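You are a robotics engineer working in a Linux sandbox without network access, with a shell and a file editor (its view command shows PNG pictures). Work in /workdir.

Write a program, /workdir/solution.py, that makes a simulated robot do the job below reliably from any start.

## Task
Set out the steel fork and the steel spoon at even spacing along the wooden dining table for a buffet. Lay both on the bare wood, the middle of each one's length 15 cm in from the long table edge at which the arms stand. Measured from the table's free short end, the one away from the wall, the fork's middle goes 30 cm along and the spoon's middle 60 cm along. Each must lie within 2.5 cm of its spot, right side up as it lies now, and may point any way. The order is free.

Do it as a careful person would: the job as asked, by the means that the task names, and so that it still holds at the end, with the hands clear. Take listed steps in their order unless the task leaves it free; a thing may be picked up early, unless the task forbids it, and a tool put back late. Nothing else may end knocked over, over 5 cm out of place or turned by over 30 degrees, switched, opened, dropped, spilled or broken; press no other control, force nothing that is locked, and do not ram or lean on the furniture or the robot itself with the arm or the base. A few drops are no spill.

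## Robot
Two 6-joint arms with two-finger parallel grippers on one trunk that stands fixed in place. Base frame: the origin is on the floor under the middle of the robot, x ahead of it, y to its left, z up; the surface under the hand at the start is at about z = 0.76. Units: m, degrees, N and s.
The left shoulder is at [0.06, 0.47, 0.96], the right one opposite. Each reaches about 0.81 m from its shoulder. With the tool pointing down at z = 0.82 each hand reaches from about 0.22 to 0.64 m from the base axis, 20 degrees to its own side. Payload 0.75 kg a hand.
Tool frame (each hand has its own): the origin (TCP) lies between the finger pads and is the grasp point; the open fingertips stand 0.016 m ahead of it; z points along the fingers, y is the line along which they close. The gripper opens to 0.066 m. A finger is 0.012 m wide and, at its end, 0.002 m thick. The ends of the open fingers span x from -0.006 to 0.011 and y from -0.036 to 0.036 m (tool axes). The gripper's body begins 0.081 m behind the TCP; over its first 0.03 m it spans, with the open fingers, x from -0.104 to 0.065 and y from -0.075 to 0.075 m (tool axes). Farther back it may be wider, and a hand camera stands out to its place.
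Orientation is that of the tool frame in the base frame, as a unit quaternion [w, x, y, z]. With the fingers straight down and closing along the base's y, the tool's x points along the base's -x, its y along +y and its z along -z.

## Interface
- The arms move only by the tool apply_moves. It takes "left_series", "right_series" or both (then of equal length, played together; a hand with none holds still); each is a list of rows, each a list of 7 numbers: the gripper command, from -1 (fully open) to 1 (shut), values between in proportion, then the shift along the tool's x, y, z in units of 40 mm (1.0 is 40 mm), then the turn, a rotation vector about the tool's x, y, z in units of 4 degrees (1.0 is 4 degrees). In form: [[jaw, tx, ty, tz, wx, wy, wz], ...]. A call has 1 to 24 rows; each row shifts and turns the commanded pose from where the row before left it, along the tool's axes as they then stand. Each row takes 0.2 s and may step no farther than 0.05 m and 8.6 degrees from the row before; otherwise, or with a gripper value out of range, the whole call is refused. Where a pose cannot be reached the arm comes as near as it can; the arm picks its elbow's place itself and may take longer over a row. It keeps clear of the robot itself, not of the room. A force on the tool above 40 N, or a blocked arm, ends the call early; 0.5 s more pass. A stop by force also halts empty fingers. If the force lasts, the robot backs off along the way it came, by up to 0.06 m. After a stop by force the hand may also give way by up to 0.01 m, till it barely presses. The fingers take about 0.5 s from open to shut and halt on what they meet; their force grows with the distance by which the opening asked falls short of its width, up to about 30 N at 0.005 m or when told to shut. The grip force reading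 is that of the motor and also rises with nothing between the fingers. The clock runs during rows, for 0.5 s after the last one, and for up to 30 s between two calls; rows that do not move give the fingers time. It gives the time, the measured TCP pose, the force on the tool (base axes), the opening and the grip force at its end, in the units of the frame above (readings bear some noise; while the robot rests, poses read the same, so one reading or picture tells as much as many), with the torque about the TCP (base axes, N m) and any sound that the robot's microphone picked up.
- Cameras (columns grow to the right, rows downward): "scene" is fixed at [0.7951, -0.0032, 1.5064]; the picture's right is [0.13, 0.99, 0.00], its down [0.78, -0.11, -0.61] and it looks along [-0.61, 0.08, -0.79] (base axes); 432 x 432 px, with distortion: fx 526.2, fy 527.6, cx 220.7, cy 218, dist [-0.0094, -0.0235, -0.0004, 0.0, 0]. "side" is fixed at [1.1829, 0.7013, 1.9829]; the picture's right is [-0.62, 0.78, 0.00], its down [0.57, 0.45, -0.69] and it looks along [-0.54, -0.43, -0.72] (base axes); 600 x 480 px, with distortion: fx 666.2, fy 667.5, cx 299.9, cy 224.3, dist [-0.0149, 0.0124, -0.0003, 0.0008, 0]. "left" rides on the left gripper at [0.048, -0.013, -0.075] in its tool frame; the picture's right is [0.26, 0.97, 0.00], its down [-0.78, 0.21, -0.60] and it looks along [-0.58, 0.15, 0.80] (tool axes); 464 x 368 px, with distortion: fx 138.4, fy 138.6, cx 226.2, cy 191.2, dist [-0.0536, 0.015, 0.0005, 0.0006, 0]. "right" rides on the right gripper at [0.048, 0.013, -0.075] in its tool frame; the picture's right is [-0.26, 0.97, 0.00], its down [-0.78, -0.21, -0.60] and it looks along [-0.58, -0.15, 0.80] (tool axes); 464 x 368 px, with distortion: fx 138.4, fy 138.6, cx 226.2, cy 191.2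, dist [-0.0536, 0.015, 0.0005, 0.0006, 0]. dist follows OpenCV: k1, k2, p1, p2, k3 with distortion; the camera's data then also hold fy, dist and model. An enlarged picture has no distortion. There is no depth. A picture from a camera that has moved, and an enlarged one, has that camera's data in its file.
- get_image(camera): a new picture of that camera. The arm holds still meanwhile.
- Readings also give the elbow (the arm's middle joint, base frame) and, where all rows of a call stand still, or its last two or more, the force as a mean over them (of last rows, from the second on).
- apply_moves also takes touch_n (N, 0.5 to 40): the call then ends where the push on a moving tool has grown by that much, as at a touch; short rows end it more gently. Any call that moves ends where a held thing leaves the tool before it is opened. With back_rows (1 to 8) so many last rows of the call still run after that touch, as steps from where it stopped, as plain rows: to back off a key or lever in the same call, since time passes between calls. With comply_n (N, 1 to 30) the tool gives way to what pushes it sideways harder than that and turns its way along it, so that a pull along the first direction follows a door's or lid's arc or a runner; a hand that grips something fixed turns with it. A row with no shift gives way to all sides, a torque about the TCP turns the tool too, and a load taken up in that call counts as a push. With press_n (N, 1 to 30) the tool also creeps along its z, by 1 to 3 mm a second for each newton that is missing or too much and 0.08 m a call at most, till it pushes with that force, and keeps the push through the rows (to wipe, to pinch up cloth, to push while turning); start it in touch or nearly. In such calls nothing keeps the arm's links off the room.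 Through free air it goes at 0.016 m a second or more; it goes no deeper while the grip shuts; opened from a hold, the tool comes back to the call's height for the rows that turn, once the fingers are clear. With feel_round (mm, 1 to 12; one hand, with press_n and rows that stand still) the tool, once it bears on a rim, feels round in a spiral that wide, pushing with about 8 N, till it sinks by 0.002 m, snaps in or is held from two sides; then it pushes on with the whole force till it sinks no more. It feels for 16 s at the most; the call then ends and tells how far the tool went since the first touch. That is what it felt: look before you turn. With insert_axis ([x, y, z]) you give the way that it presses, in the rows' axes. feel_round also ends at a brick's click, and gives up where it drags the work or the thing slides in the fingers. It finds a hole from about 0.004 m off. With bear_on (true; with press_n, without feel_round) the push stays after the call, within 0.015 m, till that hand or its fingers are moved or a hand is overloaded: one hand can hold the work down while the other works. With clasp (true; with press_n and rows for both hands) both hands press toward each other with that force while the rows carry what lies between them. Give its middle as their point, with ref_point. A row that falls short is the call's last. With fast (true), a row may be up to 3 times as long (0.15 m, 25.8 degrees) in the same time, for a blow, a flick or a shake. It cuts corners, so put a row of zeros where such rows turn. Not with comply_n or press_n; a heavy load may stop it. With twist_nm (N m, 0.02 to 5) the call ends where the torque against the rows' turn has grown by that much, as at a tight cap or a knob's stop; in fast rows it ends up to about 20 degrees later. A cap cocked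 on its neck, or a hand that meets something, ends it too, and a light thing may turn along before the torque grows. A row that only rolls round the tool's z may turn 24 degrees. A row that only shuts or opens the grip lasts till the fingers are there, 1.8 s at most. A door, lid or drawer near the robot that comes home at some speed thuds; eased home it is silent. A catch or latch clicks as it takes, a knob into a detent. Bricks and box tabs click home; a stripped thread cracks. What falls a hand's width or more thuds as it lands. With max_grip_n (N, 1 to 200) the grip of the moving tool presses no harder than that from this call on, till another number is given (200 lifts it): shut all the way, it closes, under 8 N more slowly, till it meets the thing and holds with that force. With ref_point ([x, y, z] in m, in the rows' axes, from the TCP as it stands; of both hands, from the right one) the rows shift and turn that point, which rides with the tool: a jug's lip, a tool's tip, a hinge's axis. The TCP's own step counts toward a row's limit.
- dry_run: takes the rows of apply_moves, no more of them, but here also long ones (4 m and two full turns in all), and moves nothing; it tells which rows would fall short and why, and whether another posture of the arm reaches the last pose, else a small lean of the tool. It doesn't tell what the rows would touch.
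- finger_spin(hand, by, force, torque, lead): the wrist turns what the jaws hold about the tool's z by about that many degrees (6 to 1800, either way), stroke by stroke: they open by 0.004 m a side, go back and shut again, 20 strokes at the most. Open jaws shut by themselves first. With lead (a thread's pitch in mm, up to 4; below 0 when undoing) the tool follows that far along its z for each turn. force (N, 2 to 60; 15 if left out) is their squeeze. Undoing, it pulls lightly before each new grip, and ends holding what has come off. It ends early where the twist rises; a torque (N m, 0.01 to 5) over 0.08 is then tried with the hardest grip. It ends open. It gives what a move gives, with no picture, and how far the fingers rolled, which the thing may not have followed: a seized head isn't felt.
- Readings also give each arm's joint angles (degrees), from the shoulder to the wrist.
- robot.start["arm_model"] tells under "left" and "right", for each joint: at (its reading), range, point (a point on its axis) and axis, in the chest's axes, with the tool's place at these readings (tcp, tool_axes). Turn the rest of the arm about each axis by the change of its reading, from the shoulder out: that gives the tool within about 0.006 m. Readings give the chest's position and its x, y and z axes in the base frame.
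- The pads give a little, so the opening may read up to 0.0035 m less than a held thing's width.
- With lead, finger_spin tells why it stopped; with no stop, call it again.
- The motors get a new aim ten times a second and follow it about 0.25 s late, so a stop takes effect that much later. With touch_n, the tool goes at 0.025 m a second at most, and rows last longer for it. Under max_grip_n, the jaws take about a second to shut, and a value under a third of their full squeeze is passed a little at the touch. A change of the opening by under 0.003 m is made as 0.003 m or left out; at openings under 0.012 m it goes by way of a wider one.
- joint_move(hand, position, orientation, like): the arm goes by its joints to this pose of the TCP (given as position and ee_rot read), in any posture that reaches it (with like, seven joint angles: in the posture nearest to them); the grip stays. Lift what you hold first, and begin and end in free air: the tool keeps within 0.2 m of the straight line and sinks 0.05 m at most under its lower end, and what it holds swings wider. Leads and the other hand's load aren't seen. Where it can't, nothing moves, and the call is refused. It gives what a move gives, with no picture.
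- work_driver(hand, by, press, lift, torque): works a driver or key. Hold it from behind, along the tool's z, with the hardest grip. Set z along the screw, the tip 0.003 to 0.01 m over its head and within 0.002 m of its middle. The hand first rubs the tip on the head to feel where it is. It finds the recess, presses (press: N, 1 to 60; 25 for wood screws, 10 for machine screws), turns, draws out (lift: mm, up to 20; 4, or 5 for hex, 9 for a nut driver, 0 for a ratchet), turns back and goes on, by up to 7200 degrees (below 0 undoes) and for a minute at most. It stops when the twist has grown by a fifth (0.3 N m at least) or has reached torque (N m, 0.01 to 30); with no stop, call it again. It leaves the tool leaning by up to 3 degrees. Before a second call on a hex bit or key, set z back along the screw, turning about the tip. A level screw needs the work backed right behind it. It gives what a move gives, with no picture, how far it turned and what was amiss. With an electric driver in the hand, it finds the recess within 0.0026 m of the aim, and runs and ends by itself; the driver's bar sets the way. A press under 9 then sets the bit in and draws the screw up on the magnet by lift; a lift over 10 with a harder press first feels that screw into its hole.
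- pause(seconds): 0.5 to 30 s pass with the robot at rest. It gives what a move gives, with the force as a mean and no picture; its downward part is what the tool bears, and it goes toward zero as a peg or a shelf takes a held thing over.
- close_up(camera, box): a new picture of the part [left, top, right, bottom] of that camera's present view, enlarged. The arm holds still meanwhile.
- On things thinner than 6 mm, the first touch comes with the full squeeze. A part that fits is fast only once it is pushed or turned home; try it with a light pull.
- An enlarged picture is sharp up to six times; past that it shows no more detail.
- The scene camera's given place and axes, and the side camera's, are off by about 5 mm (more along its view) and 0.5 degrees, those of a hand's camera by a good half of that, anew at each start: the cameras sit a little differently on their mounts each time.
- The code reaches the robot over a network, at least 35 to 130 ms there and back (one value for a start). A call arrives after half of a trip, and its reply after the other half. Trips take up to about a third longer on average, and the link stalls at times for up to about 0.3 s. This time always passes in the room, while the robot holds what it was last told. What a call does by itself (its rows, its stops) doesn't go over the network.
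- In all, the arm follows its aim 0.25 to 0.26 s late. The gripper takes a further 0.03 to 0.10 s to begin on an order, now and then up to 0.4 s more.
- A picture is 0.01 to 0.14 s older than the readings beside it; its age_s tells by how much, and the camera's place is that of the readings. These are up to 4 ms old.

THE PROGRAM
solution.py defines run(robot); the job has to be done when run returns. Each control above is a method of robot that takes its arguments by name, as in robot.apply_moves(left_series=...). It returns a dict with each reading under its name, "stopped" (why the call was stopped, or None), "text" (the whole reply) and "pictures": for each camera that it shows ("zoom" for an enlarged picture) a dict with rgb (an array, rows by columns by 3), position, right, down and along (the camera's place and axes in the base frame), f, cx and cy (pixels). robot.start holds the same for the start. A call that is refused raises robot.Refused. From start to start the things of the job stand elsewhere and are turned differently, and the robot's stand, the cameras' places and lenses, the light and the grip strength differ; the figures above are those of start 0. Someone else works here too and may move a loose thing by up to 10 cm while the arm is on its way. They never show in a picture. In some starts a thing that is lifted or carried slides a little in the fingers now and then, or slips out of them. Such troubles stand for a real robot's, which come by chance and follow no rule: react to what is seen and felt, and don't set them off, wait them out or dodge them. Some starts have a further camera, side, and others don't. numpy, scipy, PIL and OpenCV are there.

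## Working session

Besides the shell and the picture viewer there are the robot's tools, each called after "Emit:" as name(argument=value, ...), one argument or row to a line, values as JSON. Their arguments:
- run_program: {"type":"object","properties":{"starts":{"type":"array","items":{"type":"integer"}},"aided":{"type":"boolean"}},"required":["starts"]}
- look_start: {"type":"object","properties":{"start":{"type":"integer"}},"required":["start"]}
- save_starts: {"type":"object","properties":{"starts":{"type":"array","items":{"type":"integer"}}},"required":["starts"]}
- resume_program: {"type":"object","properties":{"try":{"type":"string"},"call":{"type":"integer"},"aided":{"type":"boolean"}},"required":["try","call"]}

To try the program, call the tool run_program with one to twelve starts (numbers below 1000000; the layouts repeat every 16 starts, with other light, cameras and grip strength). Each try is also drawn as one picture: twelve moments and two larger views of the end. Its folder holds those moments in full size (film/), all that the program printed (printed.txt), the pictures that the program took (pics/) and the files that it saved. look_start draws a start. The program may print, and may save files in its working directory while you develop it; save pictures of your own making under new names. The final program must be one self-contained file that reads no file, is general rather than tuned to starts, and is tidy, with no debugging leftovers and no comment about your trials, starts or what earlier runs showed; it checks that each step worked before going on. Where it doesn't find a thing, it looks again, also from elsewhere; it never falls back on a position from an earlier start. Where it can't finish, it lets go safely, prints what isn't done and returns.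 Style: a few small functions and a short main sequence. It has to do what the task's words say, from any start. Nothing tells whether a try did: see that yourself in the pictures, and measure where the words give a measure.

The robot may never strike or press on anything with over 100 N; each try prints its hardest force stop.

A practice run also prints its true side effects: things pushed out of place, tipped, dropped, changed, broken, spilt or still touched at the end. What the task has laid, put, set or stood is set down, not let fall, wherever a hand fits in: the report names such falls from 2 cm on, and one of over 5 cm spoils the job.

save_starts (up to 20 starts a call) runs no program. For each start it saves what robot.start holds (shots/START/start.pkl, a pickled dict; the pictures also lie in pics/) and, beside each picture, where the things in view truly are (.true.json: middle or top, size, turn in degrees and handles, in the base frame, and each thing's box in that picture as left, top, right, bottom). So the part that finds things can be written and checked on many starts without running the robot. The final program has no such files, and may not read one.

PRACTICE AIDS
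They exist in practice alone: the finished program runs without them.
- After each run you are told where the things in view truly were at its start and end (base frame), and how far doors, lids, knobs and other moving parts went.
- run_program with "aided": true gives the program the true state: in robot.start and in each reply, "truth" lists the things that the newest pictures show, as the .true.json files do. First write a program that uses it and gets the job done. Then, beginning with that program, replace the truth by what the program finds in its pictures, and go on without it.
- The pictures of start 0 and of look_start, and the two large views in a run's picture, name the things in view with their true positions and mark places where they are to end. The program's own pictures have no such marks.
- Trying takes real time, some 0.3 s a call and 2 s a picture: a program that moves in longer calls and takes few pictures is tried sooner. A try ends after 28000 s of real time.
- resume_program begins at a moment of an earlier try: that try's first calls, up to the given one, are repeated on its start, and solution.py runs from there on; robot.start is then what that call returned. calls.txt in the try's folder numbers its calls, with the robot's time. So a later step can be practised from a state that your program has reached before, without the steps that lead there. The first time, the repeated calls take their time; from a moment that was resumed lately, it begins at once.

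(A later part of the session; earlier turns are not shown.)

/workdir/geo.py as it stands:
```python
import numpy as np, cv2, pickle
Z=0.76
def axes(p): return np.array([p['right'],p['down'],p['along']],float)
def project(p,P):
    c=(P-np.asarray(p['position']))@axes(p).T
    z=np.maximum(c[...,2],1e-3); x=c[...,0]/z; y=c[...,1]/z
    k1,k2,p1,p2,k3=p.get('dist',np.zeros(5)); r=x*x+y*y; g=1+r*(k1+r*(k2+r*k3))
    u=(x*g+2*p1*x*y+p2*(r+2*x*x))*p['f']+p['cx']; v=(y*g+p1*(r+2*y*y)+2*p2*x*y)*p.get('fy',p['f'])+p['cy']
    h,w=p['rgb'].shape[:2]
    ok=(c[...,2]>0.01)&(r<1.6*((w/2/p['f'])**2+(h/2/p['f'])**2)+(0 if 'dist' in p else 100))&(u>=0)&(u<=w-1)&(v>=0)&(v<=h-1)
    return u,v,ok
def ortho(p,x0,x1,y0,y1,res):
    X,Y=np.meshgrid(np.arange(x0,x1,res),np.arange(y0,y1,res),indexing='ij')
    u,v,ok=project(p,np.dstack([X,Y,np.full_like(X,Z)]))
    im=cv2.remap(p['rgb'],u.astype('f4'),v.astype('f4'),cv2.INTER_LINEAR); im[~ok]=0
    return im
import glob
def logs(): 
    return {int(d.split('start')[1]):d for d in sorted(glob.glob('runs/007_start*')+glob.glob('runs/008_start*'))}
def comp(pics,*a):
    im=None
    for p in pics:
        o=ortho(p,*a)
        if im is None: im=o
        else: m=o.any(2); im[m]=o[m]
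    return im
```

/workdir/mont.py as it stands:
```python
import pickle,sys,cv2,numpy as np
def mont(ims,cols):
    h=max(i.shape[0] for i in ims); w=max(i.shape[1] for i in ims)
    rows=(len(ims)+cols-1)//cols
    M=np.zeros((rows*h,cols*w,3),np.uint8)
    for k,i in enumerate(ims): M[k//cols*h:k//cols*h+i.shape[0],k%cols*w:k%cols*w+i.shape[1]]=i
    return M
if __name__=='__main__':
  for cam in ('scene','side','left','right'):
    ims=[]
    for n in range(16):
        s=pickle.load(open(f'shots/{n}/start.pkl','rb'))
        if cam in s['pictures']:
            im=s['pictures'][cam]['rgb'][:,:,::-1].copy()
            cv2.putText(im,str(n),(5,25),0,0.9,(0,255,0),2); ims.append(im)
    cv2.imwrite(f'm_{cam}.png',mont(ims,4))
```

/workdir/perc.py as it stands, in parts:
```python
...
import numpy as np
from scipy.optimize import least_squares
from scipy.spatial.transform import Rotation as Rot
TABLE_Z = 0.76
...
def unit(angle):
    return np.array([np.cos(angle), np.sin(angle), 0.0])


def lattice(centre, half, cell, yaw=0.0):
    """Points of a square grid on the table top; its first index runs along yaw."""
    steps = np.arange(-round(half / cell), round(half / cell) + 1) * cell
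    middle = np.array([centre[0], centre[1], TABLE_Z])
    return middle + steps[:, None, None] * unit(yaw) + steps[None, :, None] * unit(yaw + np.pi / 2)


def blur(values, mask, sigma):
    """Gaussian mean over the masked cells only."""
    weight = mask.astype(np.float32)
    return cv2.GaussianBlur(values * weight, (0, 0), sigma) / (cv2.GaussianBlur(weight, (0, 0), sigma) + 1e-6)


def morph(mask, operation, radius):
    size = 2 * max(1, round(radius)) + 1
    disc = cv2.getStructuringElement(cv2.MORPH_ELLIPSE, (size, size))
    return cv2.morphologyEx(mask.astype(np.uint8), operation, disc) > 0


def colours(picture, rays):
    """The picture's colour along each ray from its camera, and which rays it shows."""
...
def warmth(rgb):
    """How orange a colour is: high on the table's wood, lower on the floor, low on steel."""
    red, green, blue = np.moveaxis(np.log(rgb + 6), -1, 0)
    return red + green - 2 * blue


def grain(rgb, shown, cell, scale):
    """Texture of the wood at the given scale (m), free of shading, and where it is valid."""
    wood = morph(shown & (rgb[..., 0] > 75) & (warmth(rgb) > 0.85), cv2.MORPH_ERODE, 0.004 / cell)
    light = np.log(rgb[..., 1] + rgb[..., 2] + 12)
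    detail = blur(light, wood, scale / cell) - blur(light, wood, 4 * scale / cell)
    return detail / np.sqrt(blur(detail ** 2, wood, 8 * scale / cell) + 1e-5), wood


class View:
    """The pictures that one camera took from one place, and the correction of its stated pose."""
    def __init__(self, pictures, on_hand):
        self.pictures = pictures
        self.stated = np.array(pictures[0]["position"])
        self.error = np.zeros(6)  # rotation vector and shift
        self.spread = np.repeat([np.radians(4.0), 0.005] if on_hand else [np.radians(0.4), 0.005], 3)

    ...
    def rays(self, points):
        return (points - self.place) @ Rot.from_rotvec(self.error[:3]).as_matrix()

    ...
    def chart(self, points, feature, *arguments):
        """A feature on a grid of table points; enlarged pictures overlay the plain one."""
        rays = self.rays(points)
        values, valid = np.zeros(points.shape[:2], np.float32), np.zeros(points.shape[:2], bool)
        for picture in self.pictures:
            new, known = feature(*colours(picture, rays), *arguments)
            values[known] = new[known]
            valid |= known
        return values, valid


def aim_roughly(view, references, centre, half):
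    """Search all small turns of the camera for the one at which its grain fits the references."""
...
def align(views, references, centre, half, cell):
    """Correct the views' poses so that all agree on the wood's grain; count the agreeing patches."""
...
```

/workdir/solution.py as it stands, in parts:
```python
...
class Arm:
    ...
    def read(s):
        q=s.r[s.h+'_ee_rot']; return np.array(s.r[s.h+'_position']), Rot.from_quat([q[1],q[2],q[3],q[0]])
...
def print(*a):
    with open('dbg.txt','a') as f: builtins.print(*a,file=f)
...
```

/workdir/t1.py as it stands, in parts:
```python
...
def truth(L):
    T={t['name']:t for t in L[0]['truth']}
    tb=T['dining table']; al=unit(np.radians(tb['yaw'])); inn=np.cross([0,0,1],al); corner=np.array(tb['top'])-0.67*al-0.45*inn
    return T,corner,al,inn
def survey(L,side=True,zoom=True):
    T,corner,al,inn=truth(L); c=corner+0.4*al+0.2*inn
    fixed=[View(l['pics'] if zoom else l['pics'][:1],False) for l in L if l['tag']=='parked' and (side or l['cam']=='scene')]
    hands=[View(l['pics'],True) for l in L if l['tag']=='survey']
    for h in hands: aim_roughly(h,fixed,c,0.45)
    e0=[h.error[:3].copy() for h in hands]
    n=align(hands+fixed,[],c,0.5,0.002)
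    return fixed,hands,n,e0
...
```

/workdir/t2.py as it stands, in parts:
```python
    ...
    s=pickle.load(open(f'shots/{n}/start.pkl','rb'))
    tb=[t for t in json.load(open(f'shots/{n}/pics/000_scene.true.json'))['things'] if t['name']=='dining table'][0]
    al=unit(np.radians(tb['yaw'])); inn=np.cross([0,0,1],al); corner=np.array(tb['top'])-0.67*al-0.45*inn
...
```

View /workdir/v.png

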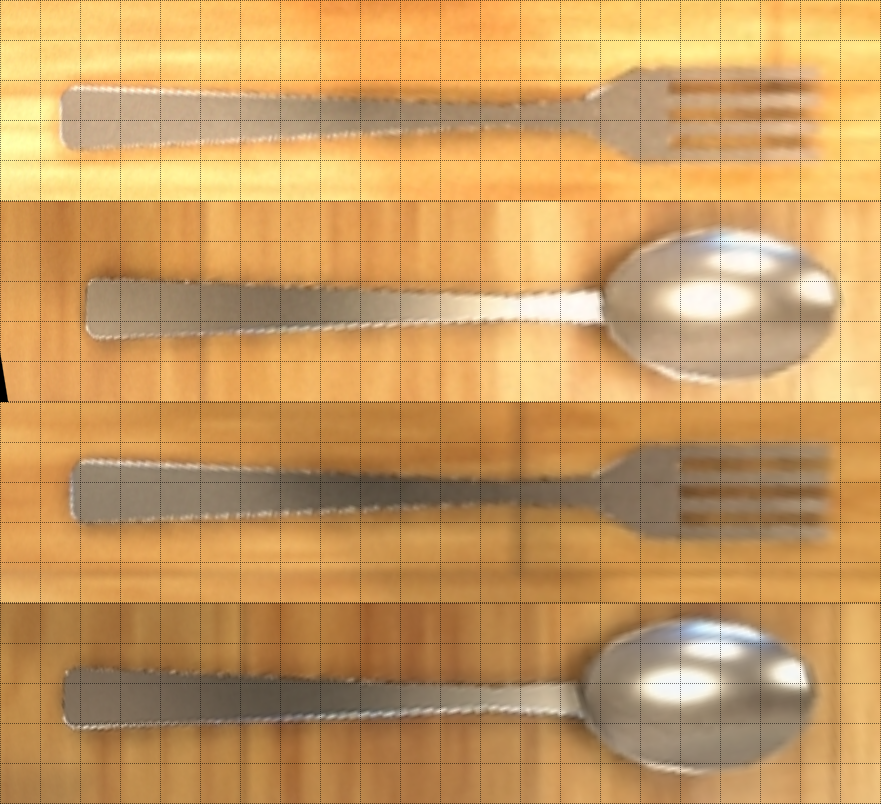

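```bash
cd /workdir; python3 - <<'E'
s=open('perc.py').read()
s=s.replace("from scipy.optimize import least_squares","from scipy.optimize import least_squares, minimize\nfrom scipy.ndimage import map_coordinates, gaussian_filter1d\nfrom collections import namedtuple")
# features get the picture's own wood level
s=s.replace('''def grain(rgb, shown, cell, scale):''','''def grain(rgb, shown, level, cell, scale):''')
s=s.replace('''        self.stated = np.array(pictures[0]["position"])
''','''        self.levels = [wood_level(picture["rgb"]) for picture in pictures]
        self.stated = np.array(pictures[0]["position"])
''')
s=s.replace('''        values, valid = np.zeros(points.shape[:2], np.float32), np.zeros(points.shape[:2], bool)
        for picture in self.pictures:
            new, known = feature(*colours(picture, rays), *arguments)
            values[known] = new[known]
            valid |= known
''','''        values, valid = 0, False
        for picture, level in zip(self.pictures, self.levels):
            new, known = feature(*colours(picture, rays), level, *arguments)
            values, valid = np.where(known, new, values), valid | known
''')
s=s.replace('''def grain(''','''def wood_level(rgb):
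    """The warmth of the wood in a picture, which follows the camera's colour cast."""
    lit = rgb[rgb[..., 0] > 90].astype(np.float32)
    return np.clip(np.percentile(warmth(lit), 90), 1.4, 2.0) if len(lit) else 1.6


def rim(rgb, shown, level, cell):
    """Gradient of warmth (as a complex number) where the table top borders on the floor."""
    share, lit = warmth(rgb) / level, shown & (rgb[..., 0] > 55)
    top = morph(lit & (share > 0.72) & (rgb[..., 0] > 90), cv2.MORPH_CLOSE, 0.025 / cell)
    floor = morph(lit & ~top & (share > 0.36), cv2.MORPH_OPEN, 0.004 / cell)
    border = morph(top, cv2.MORPH_DILATE, 0.012 / cell) & morph(floor, cv2.MORPH_DILATE, 0.012 / cell)
    along_x, along_y = np.gradient(cv2.GaussianBlur(share, (0, 0), 1.0))
    return (along_x + 1j * along_y) * border, morph(lit, cv2.MORPH_ERODE, 2)


def steel(rgb, shown, level, cell):
    """How much each cell looks like steel (0 to 1) against the wood round it, and where the top is seen."""
    tone = warmth(rgb)
    wood = morph(shown & (tone > 0.55 * level) & (rgb[..., 0] > 75), cv2.MORPH_OPEN, 0.003 / cell)
    coded = np.clip(np.where(wood, tone, blur(tone, wood, 0.02 / cell)) * 100, 0, 255).astype(np.uint8)
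    around = cv2.medianBlur(coded, 2 * round(0.025 / cell) + 1) / 100
    top = shown & morph(wood, cv2.MORPH_CLOSE, 0.025 / cell)
    return np.clip((1 - tone / np.maximum(around, 0.5) - 0.05) / 0.35, 0, 1).astype(np.float32), top


def grain(''')
s+='''

Edge = namedtuple("Edge", "length yaw offset")
Item = namedtuple("Item", "score middle yaw")


def best_edge(points, slopes, yaws, cell, lowest=-np.inf):
    """The straight line with the most rim along it; yaw is the direction of its normal into the table."""
    best = Edge(0, 0, 0)
    for yaw in yaws:
        across = slopes * np.exp(-1j * yaw)
        offsets = points @ unit(yaw)
        bins = np.arange(max(lowest, -1.5), 1.5, cell / 2)
        votes = np.histogram(offsets, bins, weights=np.maximum(0, across.real - abs(across.imag)))[0]
        votes = gaussian_filter1d(votes, 2) * cell * 30
        best = max(best, Edge(votes.max(), yaw, bins[votes.argmax()] + cell / 4))
    return best


def find_table(views, cell, yaws):
    """The long edge before the robot and the short end beyond which the floor is seen."""
    points = lattice((0.5, 0), 1.1, cell)
    slopes = sum(view.chart(points, rim, cell)[0] for view in views)
    points, slopes = points[slopes != 0], slopes[slopes != 0]
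    near = best_edge(points, slopes, yaws, cell, lowest=0.05)
    inward = points @ unit(near.yaw) - near.offset
    beside = (inward > 0) & (inward < 0.5)
    end = best_edge(points[beside], slopes[beside], near.yaw + np.pi / 2 * np.array([-1, 1]), cell)
    return near, end


OUTLINES = {  # stations from the handle's end to the tip, and the half width at each (m)
    "fork": ([-0.095, 0.017, 0.036, 0.048, 0.095], [0.008, 0.0035, 0.004, 0.012, 0.012]),
    "spoon": ([-0.093, 0.012, 0.035, 0.04, 0.05, 0.064, 0.078, 0.088, 0.093],
              [0.0075, 0.0035, 0.004, 0.011, 0.016, 0.018, 0.016, 0.01, 0.002]),
}


def stencil(name, yaw, cell):
    """Weights that compare the inside of a utensil's outline with a narrow band round it."""
    points = lattice((0, 0), 0.11, cell, -yaw)
    inside = abs(points[..., 1]) < np.interp(points[..., 0], *OUTLINES[name], left=0, right=0)
    band = morph(inside, cv2.MORPH_DILATE, 0.007 / cell) & ~inside
    return (inside / inside.sum() - band / band.sum()).astype(np.float32)


def fit_outline(name, chart, origin, cell, start):
    """Slide and turn an outline to its best fit near start = (x, y, yaw)."""
    weights = stencil(name, 0, 0.001)
    local, weights = lattice((0, 0), 0.11, 0.001)[weights != 0], weights[weights != 0]

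    def misfit(pose):
        spots = pose[:2] + local[:, :1] * unit(pose[2])[:2] + local[:, 1:2] * unit(pose[2] + np.pi / 2)[:2]
        return -map_coordinates(chart, ((spots - origin[:2]) / cell).T, order=1) @ weights

    simplex = start + np.vstack([np.zeros(3), np.diag([0.004, 0.004, 0.04])])
    found = minimize(misfit, start, method="Nelder-Mead", options=dict(initial_simplex=simplex, xatol=3e-4, fatol=1e-3))
    return Item(-found.fun, np.array([*found.x[:2], TABLE_Z]), found.x[2])


def find_items(view, centre, half, cell=0.002):
    points = lattice(centre, half + 0.11, cell)
    chart = view.chart(points, steel, cell)[0].astype(np.float32)
    yaws = np.radians(np.arange(0, 360, 6))
    best, turn = -1, 0
    for name, yaw in itertools.product(OUTLINES, yaws):
        score = cv2.matchTemplate(chart, stencil(name, yaw, cell), cv2.TM_CCORR)
        turn, best = np.where(score > best, yaw, turn), np.maximum(score, best)
    middles, out = lattice(centre, half, cell), []
    for _ in range(4):
        i = np.unravel_index(best.argmax(), best.shape)
        fits = {name: fit_outline(name, chart, points[0, 0], cell, np.r_[middles[i][:2], turn[i]]) for name in OUTLINES}
        out.append(fits)
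        away = middles - middles[i]
        best[(abs(away @ unit(turn[i])) < 0.17) & (abs(away @ unit(turn[i] + np.pi / 2)) < 0.02) | (np.linalg.norm(away,axis=2)<0.05)] = -1
    return out
'''
open('perc.py','w').write(s)
E
cat > t4.py <<'E'
from t1 import *
import json
def err(near,end,corner,al,inn):
    c=near.offset*unit(near.yaw)+end.offset*unit(end.yaw)
    return np.array([(c+s*unit(end.yaw)+0.15*unit(near.yaw)-corner-s*al-0.15*inn)[:2]*1000 for s in (0.3,0.6)]).ravel()
if __name__=='__main__':
  if sys.argv[1]=='c':
    for n in range(32):
        s=pickle.load(open(f'shots/{n}/start.pkl','rb'))
        T,corner,al,inn=truth([dict(truth=json.load(open(f'shots/{n}/pics/000_scene.true.json'))['things'])])
        out=[]
        for cams in (['scene'],['scene','left','right']):
            t=time.time(); near,end=find_table([View([s['pictures'][c]],False) for c in cams],0.006,np.radians(np.arange(-75,76,1.5)))
            out+=['%.2f %.2f'%(near.length,end.length),err(near,end,corner,al,inn).round()]
        print(n,*out,'%.1f'%(time.time()-t))
  else:
    for n,d in logs().items():
        L=pickle.load(open(d+'/log.pkl','rb')); T,corner,al,inn=truth(L); out=[]
        for side,zoom in ((True,True),(False,False)):
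            fixed,hands,k,e0=survey(L,side,zoom); t=time.time()
            near,end=find_table(hands,0.003,np.arctan2(inn[1],inn[0])+np.radians(np.arange(-10,10,0.2)))
            out+=['%.2f %.2f'%(near.length,end.length),err(near,end,corner,al,inn).round()]
        print(n,*out,'%.1f'%(time.time()-t))
E
python3 t4.py c > c.txt & python3 t4.py f; wait; cat c.txt
```

```text
18 1.54 0.46 [3. 6. 2. 6.] 1.63 0.44 [-1.  8. -0.  8.] 0.2
19 1.71 0.41 [6. 2. 8. 2.] 1.67 0.41 [7. 5. 9. 5.] 0.2
5 0.80 0.53 [ 528. -518.  102.  -95.] 0.84 0.53 [ 534. -527.  109. -103.] 0.2
32 1.57 0.14 [-5.  5. -4.  5.] 1.38 0.15 [-7.  3. -5.  3.] 0.2
33 1.48 0.26 [2. 2. 4. 2.] 1.50 0.24 [-1.  3.  4.  3.] 0.3
36 1.80 0.29 [-2.  6.  0.  6.] 1.84 0.29 [-3.  6. -2.  6.] 0.2
38 1.62 0.34 [-3. -1. -2. -1.] 1.54 0.37 [-2. -1.  1. -1.] 0.2
39 1.59 0.40 [1. 0. 4. 0.] 1.57 0.41 [1. 2. 4. 2.] 0.2
40 1.47 0.26 [   6. -730.    5. -130.] 1.52 0.27 [   8. -730.    6. -130.] 0.3
41 1.40 0.23 [1. 2. 2. 2.] 1.33 0.25 [5. 0. 7. 0.] 0.2
42 1.70 0.37 [2. 2. 3. 2.] 1.73 0.37 [1. 0. 4. 0.] 0.2
43 1.35 0.27 [3. 3. 4. 3.] 1.53 0.27 [3. 6. 4. 6.] 0.2
44 0.97 0.19 [  0. 471.   0. 471.] 0.89 0.19 [0. 5. 0. 5.] 0.2
45 1.68 0.23 [3. 5. 1. 5.] 1.72 0.18 [3. 4. 1. 4.] 0.2
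46 1.65 0.36 [-0.  5.  1.  5.] 1.68 0.34 [-1.  5.  1.  5.] 0.2
0 0.61 0.03 [  -3. -315.   -3. -315.] 0.97 0.09 [9. 9. 9. 9.] 0.1
1 0.64 0.16 [ 3. -3.  3. -3.] 1.13 0.26 [ 1. -5.  9. -5.] 0.0
2 0.49 0.25 [5. 5. 5. 5.] 0.80 0.38 [2. 5. 2. 5.] 0.0
3 0.49 0.04 [11. -4. 11. -4.] 0.56 0.12 [14. 44. 14. 44.] 0.0
4 0.45 0.19 [ 8. 17.  8. 17.] 0.75 0.21 [11. 14. 11. 14.] 0.0
5 0.71 0.83 [ 521. -510.   92.  -92.] 1.92 0.79 [ 509. -519.   84.  -94.] 0.1
6 0.49 0.24 [  2. -10.   2. -10.] 0.71 0.27 [  2. -13.   2. -13.] 0.0
7 0.78 0.52 [11. -4. 11. -4.] 0.95 0.47 [11. -2.  3. -2.] 0.1
8 0.66 0.13 [5. 5. 5. 5.] 1.19 0.19 [  2. -16.   2. -16.] 0.0
9 0.67 0.06 [ -3. 197.  -3. 797.] 1.32 0.20 [ -17. -710.  -10. -110.] 0.0
10 0.71 0.13 [-10.   8. -10.   8.] 0.95 0.16 [ -7. -13.  -7. -13.] 0.0
11 0.75 0.38 [-1.  5. -1.  5.] 1.13 0.39 [-1.  5. -1.  5.] 0.0
12 0.98 0.02 [ -12. -477.  -12. -477.] 1.31 0.07 [-12. -24. -12. -24.] 0.0
13 0.66 0.02 [  12. -211.   12. -211.] 1.11 0.11 [15.  8. 15.  8.] 0.0
14 0.58 0.02 [  -6. -436.   -6. -436.] 0.98 0.12 [  16. -738.    8. -138.] 0.0
15 0.67 0.13 [14.  2. 14.  2.] 0.91 0.13 [14.  2. 14.  2.] 0.0
16 0.31 0.09 [-3.  6. -3.  6.] 1.02 0.22 [ 4. 19. 12. 19.] 0.1
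17 0.54 0.02 [  -0. -225.   -0. -225.] 1.17 0.21 [  58. -796.   27. -198.] 0.0
18 0.16 0.17 [  29.  598.   29. 1198.] 0.24 0.14 [ -45.  597.  -60. 1197.] 0.0
19 0.63 0.23 [-2. 26.  6. 26.] 0.63 0.34 [-2. 26.  6. 26.] 0.0
20 0.27 0.06 [  32.  628.   32. 1228.] 0.54 0.17 [29. -1. 29. -1.] 0.0
21 0.59 0.16 [-15.   5. -15.   5.] 0.91 0.32 [ 532. -542.  108. -118.] 0.1
22 0.27 0.04 [5. 8. 5. 8.] 0.34 0.15 [  5. -16.   5. -16.] 0.0
23 0.69 0.26 [-10.  11. -10.  11.] 1.04 0.46 [-10.  11. -10.  11.] 0.1
24 0.78 0.01 [-13.  11. -13.  11.] 0.79 0.14 [-13. -13. -13. -13.] 0.1
25 0.43 0.18 [ 6. -0.  6. -0.] 1.36 0.14 [29. -4.  5. -3.] 0.1
26 0.06 0.07 [ 123. -689.  162.  -92.] 0.10 0.10 [ 188. -766.  134. -171.] 0.0
27 0.80 0.07 [   5.  544.    5. 1144.] 0.82 0.19 [  1.  40. -14.  41.] 0.1
28 0.74 0.07 [-3. -0. -3. -0.] 1.01 0.09 [ -9.  -6. -25.  -5.] 0.0
29 0.61 0.19 [-3. 17. -3. 17.] 1.13 0.21 [-0. 14. -0. 14.] 0.1
30 0.58 0.01 [   1. -177.    9. -177.] 1.27 0.17 [  17. -786.    9. -186.] 0.0
31 0.05 0.02 [  541. -1131.   273.  -968.] 0.33 0.08 [ -6. -19.   9. -19.] 0.0
```

```bash
cd /workdir; cat > t5.py <<'E'
from t1 import *
from mont import mont
ims=[]
def show(v,cell=0.005):
    P=lattice((0.5,0.1),0.9,cell)
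    rgb,ok=colours(v.pictures[0],v.rays(P)); rgb[~ok]=0
    g=abs(v.chart(P,rim,cell)[0]); im=rgb.astype('u1')[:,:,::-1].copy(); im[g>0.015]=(0,255,0); return im[40:330]
for n,c in ((18,'scene'),(26,'scene'),(31,'scene'),(26,'left'),(5,'scene'),(17,'right'),(9,'right'),(18,'left')):
    s=pickle.load(open(f'shots/{n}/start.pkl','rb')); v=View([s['pictures'][c]],False); print(n,c,v.levels); ims.append(show(v))
for n,i in ((5,1),(40,1),(44,0),(44,1)):
    L=pickle.load(open(logs()[n]+'/log.pkl','rb')); v=View([l for l in L if l['tag']=='survey'][i]['pics'],True); print(n,v.levels); ims.append(show(v))
cv2.imwrite('v.png',mont(ims,4))
E
python3 t5.py | sed 's/np.float..//g'
```

```text
18 scene [(1.5108919)]
26 scene [(1.5564537)]
31 scene [(1.6313963)]
26 left [(1.6798134)]
5 scene [(1.575202)]
17 right [(1.5644817)]
9 right [(1.6966934)]
18 left [(1.6611662)]
5 [(1.6282759), (1.7549572), (1.6123657)]
40 [(1.6836948), (1.7473173), (1.4624767)]
44 [(1.5984402), (1.6562824), (1.4)]
44 [(1.6796112), (1.7067213), (1.4)]
```

View /workdir/v.png

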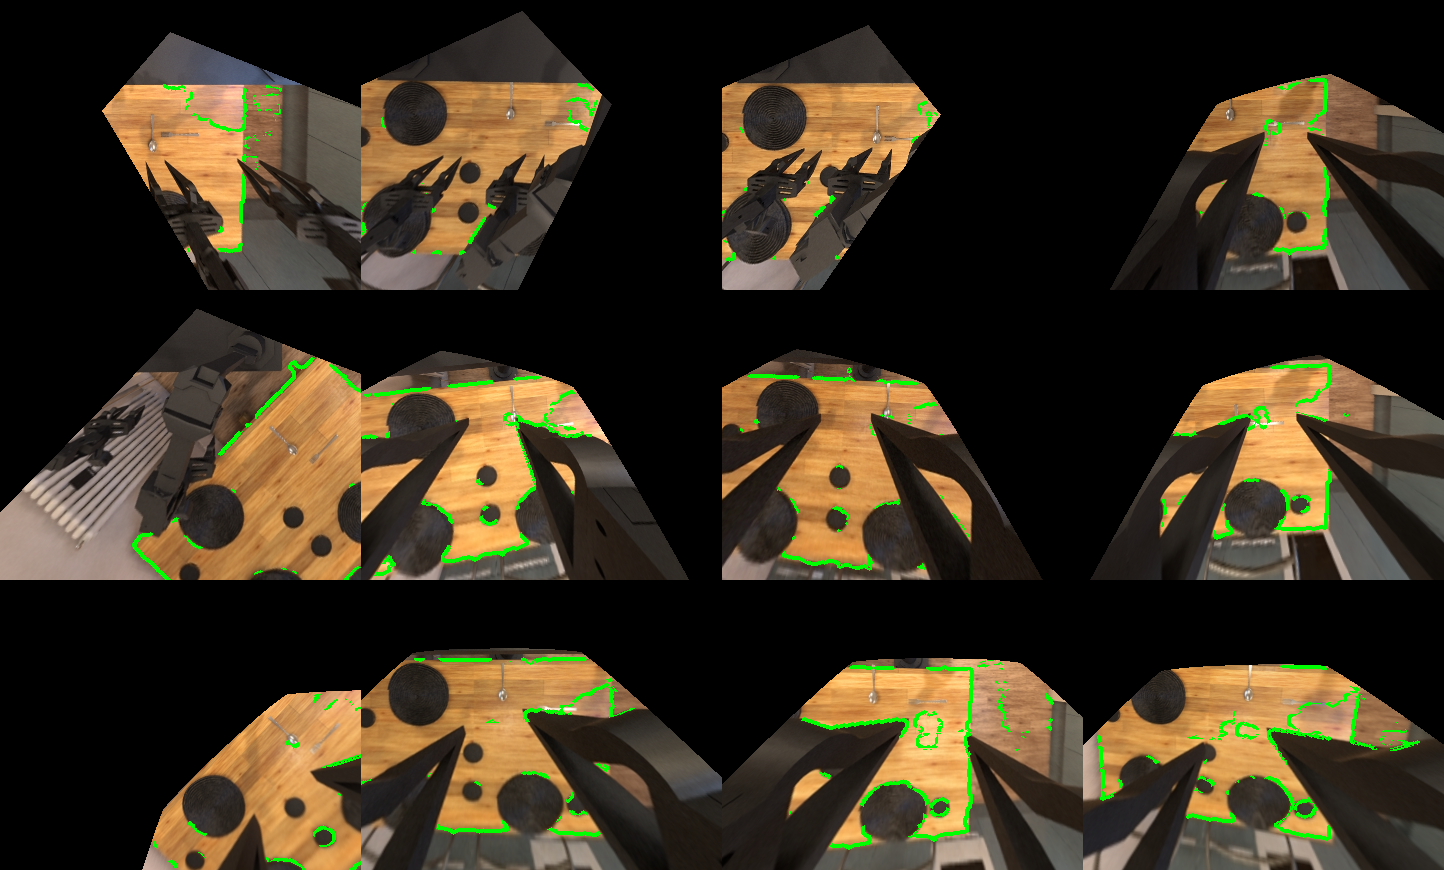

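Emit:
save_starts(
  starts=[1000,2001,3002,4003,5004,6005,7006,8007,9008,10009,11010,12011,13012,14013,15014,16015,21,37,53,69],
)

```text
shots/1000: start.pkl, pics/000_scene.true.json, pics/000_right.true.json, pics/000_left.true.json, pics/000_side.true.json
shots/2001: start.pkl, pics/000_scene.true.json, pics/000_right.true.json, pics/000_left.true.json, pics/000_side.true.json
shots/3002: start.pkl, pics/000_scene.true.json, pics/000_right.true.json, pics/000_left.true.json, pics/000_side.true.json
shots/4003: start.pkl, pics/000_scene.true.json, pics/000_right.true.json, pics/000_left.true.json, pics/000_side.true.json
shots/5004: start.pkl, pics/000_scene.true.json, pics/000_right.true.json, pics/000_left.true.json, pics/000_side.true.json
shots/6005: start.pkl, pics/000_scene.true.json, pics/000_right.true.json, pics/000_left.true.json, pics/000_side.true.json
shots/7006: start.pkl, pics/000_scene.true.json, pics/000_right.true.json, pics/000_left.true.json, pics/000_side.true.json
shots/8007: start.pkl, pics/000_scene.true.json, pics/000_right.true.json, pics/000_left.true.json, pics/000_side.true.json
shots/9008: start.pkl, pics/000_scene.true.json, pics/000_right.true.json, pics/000_left.true.json, pics/000_side.true.json
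shots/10009: start.pkl, pics/000_scene.true.json, pics/000_right.true.json, pics/000_left.true.json, pics/000_side.true.json
shots/11010: start.pkl, pics/000_scene.true.json, pics/000_right.true.json, pics/000_left.true.json, pics/000_side.true.json
shots/12011: start.pkl, pics/000_scene.true.json, pics/000_right.true.json, pics/000_left.true.json, pics/000_side.true.json
shots/13012: start.pkl, pics/000_scene.true.json, pics/000_right.true.json, pics/000_left.true.json, pics/000_side.true.json
shots/14013: start.pkl, pics/000_scene.true.json, pics/000_right.true.json, pics/000_left.true.json, pics/000_side.true.json
shots/15014: start.pkl, pics/000_scene.true.json, pics/000_right.true.json, pics/000_left.true.json, pics/000_side.true.json
shots/16015: start.pkl, pics/000_scene.true.json, pics/000_right.true.json, pics/000_left.true.json, pics/000_side.true.json
shots/21: start.pkl, pics/000_scene.true.json, pics/000_right.true.json, pics/000_left.true.json, pics/000_side.true.json
shots/37: start.pkl, pics/000_scene.true.json, pics/000_right.true.json, pics/000_left.true.json, pics/000_side.true.json
shots/53: start.pkl, pics/000_scene.true.json, pics/000_right.true.json, pics/000_left.true.json, pics/000_side.true.json
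shots/69: start.pkl, pics/000_scene.true.json, pics/000_right.true.json, pics/000_left.true.json, pics/000_side.true.json
```

```bash
cd /workdir; python3 - <<'E'
import pickle,cv2,os,json
from mont import mont
ims=[]
for n in sorted(int(x) for x in os.listdir('shots')):
    if n<16: continue
    s=pickle.load(open(f'shots/{n}/start.pkl','rb'))
    im=cv2.resize(s['pictures']['scene']['rgb'][:,:,::-1],(250,250),interpolation=cv2.INTER_AREA)
    cv2.putText(im,str(n)+('' if 'side' in s['pictures'] else ' noside'),(5,20),0,0.6,(0,255,0),2); ims.append(im)
    tb=[t for t in json.load(open(f'shots/{n}/pics/000_scene.true.json'))['things'] if t['name']=='dining table'][0]
    if n>31: print(n,n%16,tb['top'],tb['yaw'],s['pictures']['scene']['rgb'].shape,s['pictures']['left']['rgb'].shape,s['pictures']['left']['f'],end='; ')
cv2.imwrite('v.png',mont(ims,7))
E
```

```text
37 5 [0.919, 0.636, 0.76] -45.0 (432, 432, 3) (368, 464, 3) 138.4; 53 5 [0.919, 0.636, 0.76] -45.0 (432, 432, 3) (368, 464, 3) 138.4; 69 5 [0.919, 0.636, 0.76] -45.0 (432, 432, 3) (368, 464, 3) 138.4; 1000 8 [0.65, -0.25, 0.76] -90.0 (432, 432, 3) (368, 464, 3) 138.4; 2001 1 [0.7, -0.2, 0.76] -90.0 (432, 432, 3) (368, 464, 3) 138.4; 3002 10 [0.65, -0.25, 0.76] -90.0 (432, 432, 3) (368, 464, 3) 138.4; 4003 3 [0.65, -0.25, 0.76] -90.0 (432, 432, 3) (368, 464, 3) 138.4; 5004 12 [0.7, -0.2, 0.76] -90.0 (432, 432, 3) (368, 464, 3) 138.4; 6005 5 [0.919, 0.636, 0.76] -45.0 (432, 432, 3) (368, 464, 3) 138.4; 7006 14 [0.7, -0.25, 0.76] -90.0 (432, 432, 3) (368, 464, 3) 138.4; 8007 7 [0.65, -0.25, 0.76] -90.0 (432, 432, 3) (368, 464, 3) 138.4; 9008 0 [0.7, -0.2, 0.76] -90.0 (432, 432, 3) (368, 464, 3) 138.4; 10009 9 [0.7, -0.2, 0.76] -90.0 (432, 432, 3) (368, 464, 3) 138.4; 11010 2 [0.65, -0.25, 0.76] -90.0 (432, 432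, 3) (368, 464, 3) 138.4; 12011 11 [0.65, -0.25, 0.76] -90.0 (432, 432, 3) (368, 464, 3) 138.4; 13012 4 [0.65, -0.25, 0.76] -90.0 (432, 432, 3) (368, 464, 3) 138.4; 14013 13 [0.7, -0.25, 0.76] -90.0 (432, 432, 3) (368, 464, 3) 138.4; 15014 6 [0.65, -0.25, 0.76] -90.0 (432, 432, 3) (368, 464, 3) 138.4; 16015 15 [0.65, -0.25, 0.76] -90.0 (432, 432, 3) (368, 464, 3) 138.4; 
```

View /workdir/v.png

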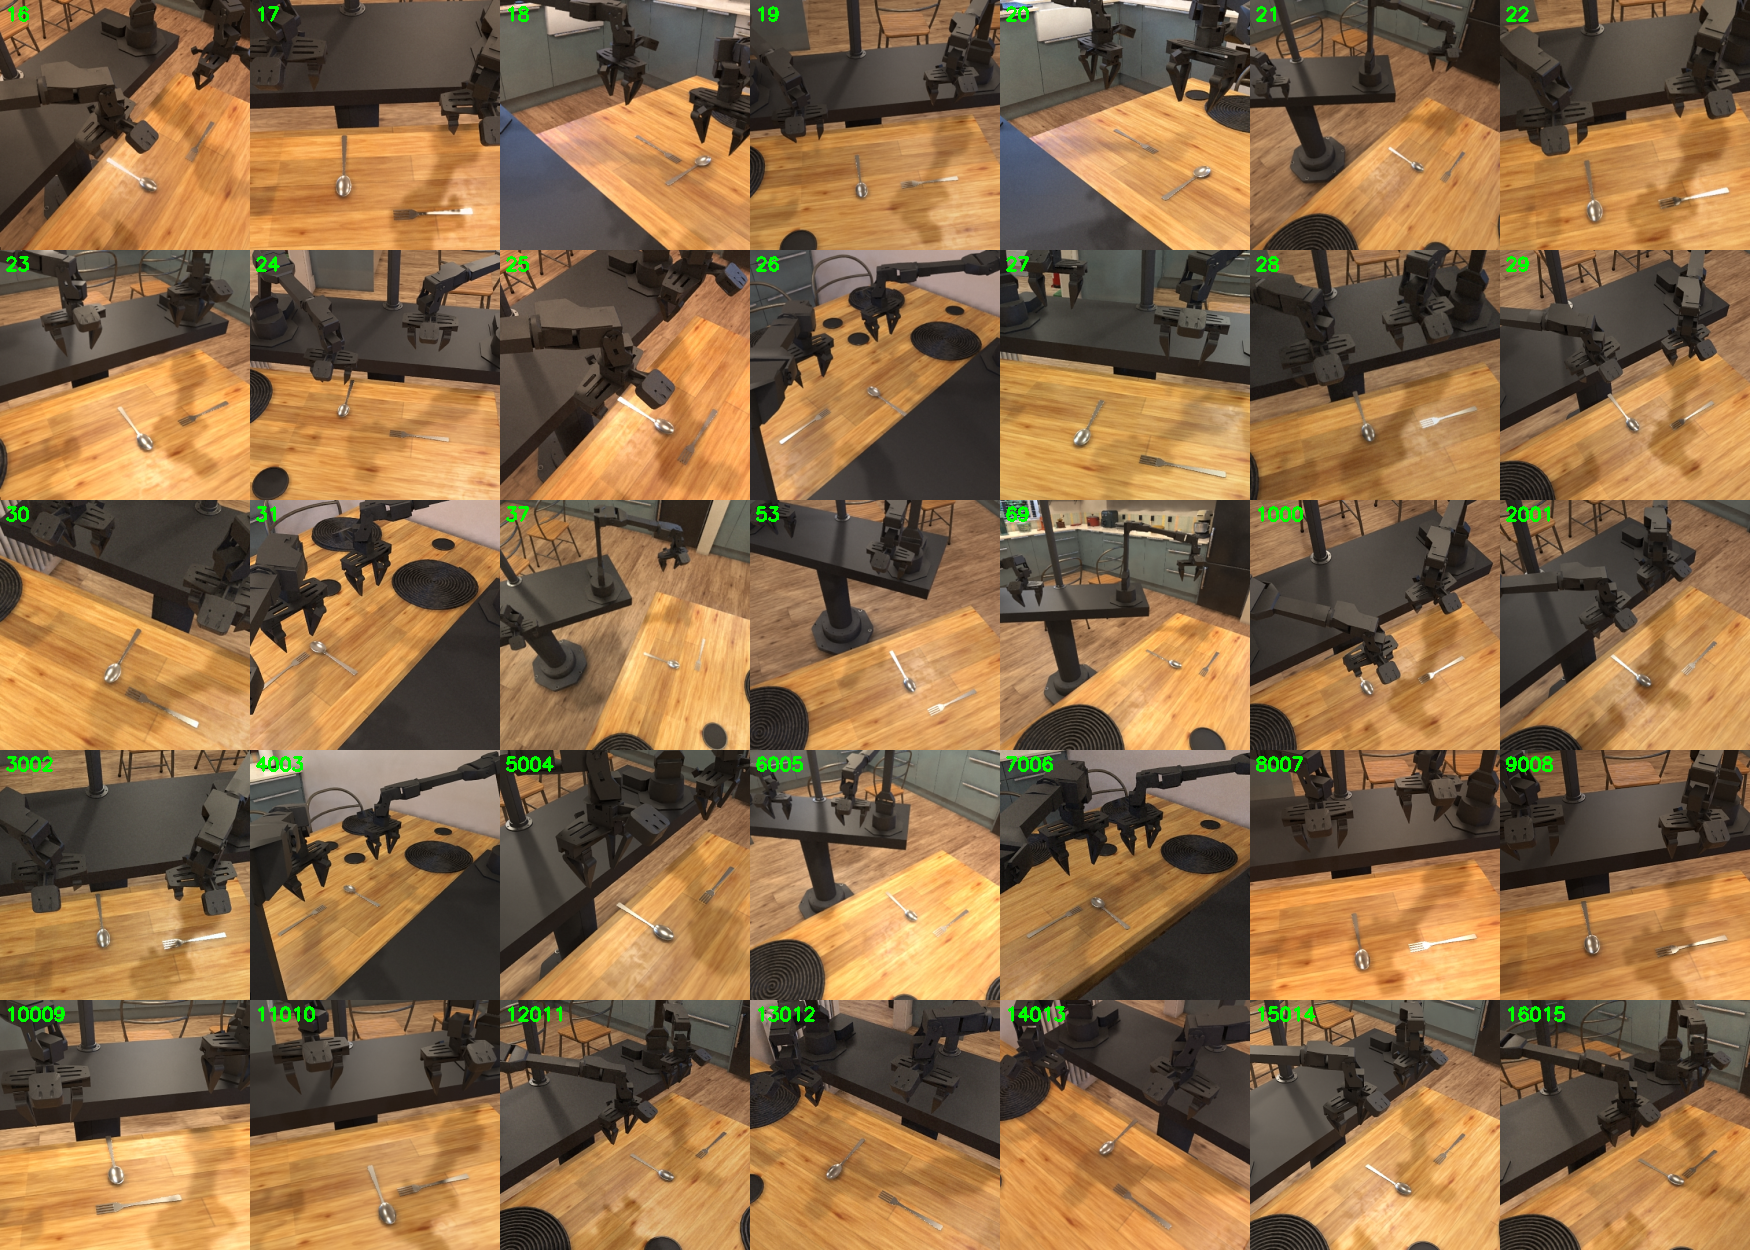

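```bash
cd /workdir; cat > t6.py <<'E'
from t1 import *
import json,os
def judge(out,T,shift=0):
    res=[]
    used=set()
    for name in ('fork','spoon'):
        if name not in T: continue
        c=np.array(T[name]['centre']); k=min(range(len(out)),key=lambda k:np.linalg.norm((out[k][name].middle-c)[:2]))
        f=out[k][name]; o=out[k]['fork' if name=='spoon' else 'spoon']; d=np.linalg.norm((f.middle-c)[:2])
        if d<0.04: used.add(k); res.append((name,f.score,f.score-o.score,d*1000,(np.degrees(f.yaw)-T[name]['yaw']+180)%360-180))
        else: res.append((name,0,0,0,0))
    false=max([max(f.score for f in out[k].values()) for k in range(len(out)) if k not in used])
    return res,false
if __name__=='__main__':
  cv2.setNumThreads(1)
  rows=[]
  if sys.argv[1]=='s':
    for n in sorted(int(x) for x in os.listdir('shots')):
        s=pickle.load(open(f'shots/{n}/start.pkl','rb'))
        T,corner,al,inn=truth([dict(truth=json.load(open(f'shots/{n}/pics/000_scene.true.json'))['things'])])
        res,false=judge(find_items(View([s['pictures']['scene']],False),corner+0.45*al+0.2*inn,0.35),T)
        rows+=[(n,'scene',false)+r for r in res]
  else:
    for n,d in logs().items():
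        L=pickle.load(open(d+'/log.pkl','rb')); T,corner,al,inn=truth(L); fixed,hands,k,e0=survey(L)
        for l in L:
            if l['tag'].startswith(('hover','after')):
                name=l['tag'].split()[1]; t={t['name']:t for t in l['truth'] if t['name']==name}; c=np.array(t[name]['centre'])
                v=View(l['pics'],True); aim_roughly(v,fixed+hands,c,0.25); k=align([v],fixed+hands,c,0.25,0.002)
                res,false=judge(find_items(v,c,0.15),t)
                rows+=[(n,l['tag']+str(k),0)+r for r in res]
  for name in ('fork','spoon'):
    R=[r for r in rows if r[3]==name]; A=np.array([(r[2],)+r[4:] for r in R])
    print(name,len(R),'false/score/margin/err/yaw'); print(np.array2string(np.percentile(A,[0,10,50,90,100],axis=0).T,precision=2))
    for r in R:
        if r[4]<0.5 or r[5]<0.03 or r[2]>0.35 or abs(r[7])>5 or (sys.argv[1]=='h' and r[6]>9): print('  ',r[0],r[1],np.array2string(np.array((r[2],)+r[4:]),precision=2))
E
time python3 t6.py s > c.txt & python3 t6.py h; wait; cat c.txt
```

```text
fork 59 false/score/margin/err/yaw
[[ 0.    0.    0.    0.    0.  ]
 [ 0.69  0.77  0.8   0.83  0.85]
 [ 0.01  0.05  0.09  0.1   0.11]
 [ 0.    1.42  3.21  4.57  7.29]
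 [-0.77 -0.29  0.    0.42  0.98]]
   5 hover0.045 fork(141, 223) [0.   0.8  0.01 6.18 0.09]
   36 hover0.045 fork(116, 151) [0.   0.74 0.02 4.47 0.  ]
   43 hover0.045 fork(135, 212) [0.   0.74 0.03 4.47 0.  ]
spoon 57 false/score/margin/err/yaw
[[ 0.    0.    0.    0.    0.  ]
 [ 0.64  0.68  0.73  0.77  0.78]
 [ 0.01  0.03  0.05  0.08  0.11]
 [ 1.41  2.65  6.    9.19 11.41]
 [-1.   -0.55 -0.    0.44  0.79]]
   18 after spoon(271, 297) [0.   0.71 0.03 6.07 0.1 ]
   19 hover0.140 spoon(329, 369) [ 0.    0.69  0.03  9.25 -0.01]
   19 hover0.045 spoon(173, 208) [ 0.    0.68  0.03 10.5   0.02]
   19 after spoon(334, 373) [ 0.    0.69  0.02 10.95  0.33]
   5 hover0.140 spoon(312, 429) [0.   0.67 0.03 2.81 0.11]
   5 hover0.045 spoon(150, 214) [ 0.    0.64  0.01 10.05 -0.72]
   5 after spoon(308, 382) [0.   0.68 0.01 5.37 0.53]
   43 hover0.045 spoon(172, 223) [ 0.    0.72  0.06  9.14 -0.6 ]
   44 hover0.045 spoon(204, 242) [ 0.    0.72  0.1  11.41 -0.  ]
   45 hover0.045 spoon(162, 214) [ 0.    0.71  0.08  9.77 -0.47]
   45 hover0.045 spoon(145, 166) [ 0.    0.68  0.02  6.49 -0.39]
   46 hover0.045 spoon(132, 188) [ 0.    0.68  0.01  8.99 -0.03]
fork 51 false/score/margin/err/yaw
[[ 0.36  0.38  0.4   0.42  0.45]
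 [ 0.    0.62  0.71  0.77  0.82]
 [-0.03  0.03  0.08  0.11  0.13]
 [ 0.    3.1   7.64 16.37 23.98]
 [-0.79 -0.45 -0.    0.54  0.88]]
   0 scene [ 0.4   0.35 -0.02  7.32 -0.68]
   1 scene [0.41 0.68 0.09 1.75 0.  ]
   2 scene [ 0.4   0.76  0.11  5.67 -0.03]
   3 scene [0.42 0.73 0.07 4.47 0.  ]
   4 scene [ 0.4   0.63  0.11 17.02  0.56]
   5 scene [ 0.37  0.64  0.07 15.32  0.54]
   6 scene [ 0.39  0.68  0.09 23.98 -0.01]
   7 scene [0.39 0.66 0.06 3.61 0.  ]
   8 scene [ 0.42  0.72  0.1   6.29 -0.45]
   9 scene [ 0.39  0.73  0.07 13.37 -0.5 ]
   10 scene [ 0.41  0.75  0.05 13.42 -0.03]
   11 scene [ 0.38  0.64  0.08 11.49 -0.02]
   12 scene [ 0.4   0.67  0.05 12.37 -0.01]
   13 scene [0.42 0.78 0.09 5.45 0.73]
   14 scene [0.37 0.   0.   0.   0.  ]
   15 scene [0.45 0.82 0.09 7.64 0.44]
   16 scene [ 0.4   0.75  0.09  3.13 -0.02]
   17 scene [0.41 0.65 0.09 7.21 0.  ]
   18 scene [0.44 0.78 0.09 6.08 0.  ]
   19 scene [ 0.4   0.71  0.08 17.48  0.65]
   20 scene [ 0.38  0.72  0.05 19.8  -0.05]
   21 scene [0.39 0.67 0.08 7.5  0.11]
   22 scene [ 0.41  0.63  0.11  4.04 -0.53]
   23 scene [ 0.38  0.67  0.09 13.42 -0.  ]
   24 scene [ 0.4   0.72  0.09 16.16 -0.  ]
   25 scene [ 0.36  0.79  0.1   4.94 -0.34]
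   26 scene [ 0.38  0.71  0.06  3.89 -0.79]
   27 scene [ 0.42  0.77  0.07  3.1  -0.4 ]
   28 scene [ 0.42  0.62 -0.03  5.01 -0.01]
   29 scene [ 0.39  0.63  0.13 12.05 -0.05]
   30 scene [0.41 0.75 0.09 8.27 0.85]
   31 scene [ 0.43  0.64  0.02 12.35 -0.01]
   37 scene [0.38 0.72 0.06 9.51 0.28]
   53 scene [ 0.42  0.76  0.03 16.37 -0.01]
   69 scene [0.4  0.63 0.06 6.34 0.37]
   1000 scene [ 0.42  0.64  0.12 12.23  0.88]
   2001 scene [ 0.39  0.75  0.05 12.04  0.01]
   3002 scene [0.41 0.55 0.05 4.47 0.  ]
   4003 scene [0.44 0.75 0.06 3.04 0.  ]
   5004 scene [ 0.39  0.68  0.07 14.86 -0.05]
   6005 scene [ 0.38  0.77  0.04  1.28 -0.38]
   7006 scene [ 0.38  0.74  0.09 10.01 -0.01]
   8007 scene [ 0.45  0.77  0.03 11.41  0.01]
   9008 scene [0.41 0.73 0.11 2.61 0.01]
   10009 scene [ 0.39  0.77  0.09 10.81  0.01]
   11010 scene [ 0.42  0.77  0.11  3.58 -0.  ]
   12011 scene [ 0.39  0.62  0.05 20.48 -0.43]
   13012 scene [ 0.42  0.72  0.08  4.49 -0.01]
   14013 scene [0.41 0.71 0.1  3.29 0.37]
   15014 scene [ 0.42  0.7   0.05  8.64 -0.01]
   16015 scene [ 0.39  0.61  0.09 16.07 -0.73]
spoon 51 false/score/margin/err/yaw
[[ 0.36  0.38  0.4   0.42  0.45]
 [ 0.45  0.54  0.68  0.75  0.78]
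 [ 0.01  0.04  0.09  0.12  0.15]
 [ 0.53  3.06  9.01 16.68 32.02]
 [-1.68 -1.03  0.    1.21  2.82]]
   0 scene [ 0.4   0.74  0.12  9.9  -0.58]
   1 scene [0.41 0.75 0.1  4.87 1.11]
   2 scene [0.4  0.66 0.08 4.36 0.81]
   3 scene [ 0.42  0.71  0.09  5.21 -1.03]
   4 scene [ 0.4   0.49  0.07 12.08  2.82]
   5 scene [ 0.37  0.53  0.02 11.46  0.64]
   6 scene [ 0.39  0.68  0.05 32.02 -0.91]
   7 scene [ 0.39  0.62  0.11  4.07 -0.68]
   8 scene [ 0.42  0.67  0.12  9.01 -0.33]
   9 scene [ 0.39  0.72  0.12 15.26  0.  ]
   10 scene [ 0.41  0.71  0.1  20.81 -1.03]
   11 scene [0.38 0.63 0.06 9.82 0.78]
   12 scene [ 0.4   0.73  0.1  10.75 -0.32]
   13 scene [ 0.42  0.67  0.11  4.88 -1.05]
   14 scene [ 0.37  0.61  0.01 11.66  0.  ]
   15 scene [0.45 0.78 0.12 7.64 1.08]
   16 scene [0.4  0.49 0.06 2.24 0.  ]
   17 scene [ 0.41  0.75  0.12 11.74  0.  ]
   18 scene [0.44 0.71 0.07 3.62 0.01]
   19 scene [ 0.4   0.7   0.1  12.37  0.  ]
   20 scene [ 0.38  0.67  0.04 19.62  1.43]
   21 scene [ 0.39  0.53  0.03  8.58 -0.49]
   22 scene [ 0.41  0.76  0.12  5.78 -0.62]
   23 scene [ 0.38  0.73  0.08 13.41  0.48]
   24 scene [ 0.4   0.66  0.11 18.38 -1.03]
   25 scene [0.36 0.62 0.1  6.07 1.41]
   26 scene [ 0.38  0.61  0.05  2.81 -1.68]
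   27 scene [ 0.42  0.73  0.1   7.21 -1.39]
   28 scene [0.42 0.67 0.13 8.06 0.  ]
   29 scene [ 0.39  0.64  0.09 12.64  0.03]
   30 scene [0.41 0.74 0.11 7.07 0.01]
   31 scene [ 0.43  0.71  0.05 14.4  -0.73]
   37 scene [ 0.38  0.62  0.05  9.68 -0.72]
   53 scene [ 0.42  0.54  0.04 16.68 -0.16]
   69 scene [0.4  0.6  0.06 1.7  1.39]
   1000 scene [ 0.42  0.45  0.15 13.82  1.21]
   2001 scene [ 0.39  0.62  0.08 10.88  1.37]
   3002 scene [0.41 0.73 0.1  3.16 0.  ]
   4003 scene [ 0.44  0.63  0.04  3.06 -0.81]
   5004 scene [0.39 0.72 0.08 8.55 0.  ]
   6005 scene [0.38 0.64 0.08 2.59 0.63]
   7006 scene [ 0.38  0.66  0.03 13.25 -0.68]
   8007 scene [ 0.45  0.78  0.13 10.66 -0.  ]
   9008 scene [0.41 0.75 0.13 5.   0.01]
   10009 scene [ 0.39  0.73  0.13 14.87  0.  ]
   11010 scene [0.42 0.77 0.12 0.53 0.36]
   12011 scene [ 0.39  0.71  0.06 17.   -0.  ]
   13012 scene [ 0.42  0.74  0.1   5.22 -1.14]
   14013 scene [ 0.41  0.67  0.11  3.08 -0.71]
   15014 scene [0.42 0.7  0.09 8.65 0.74]
   16015 scene [ 0.39  0.72  0.09 11.68  0.04]
real	0m23.037s
user	0m21.518s
sys	0m0.497s
```

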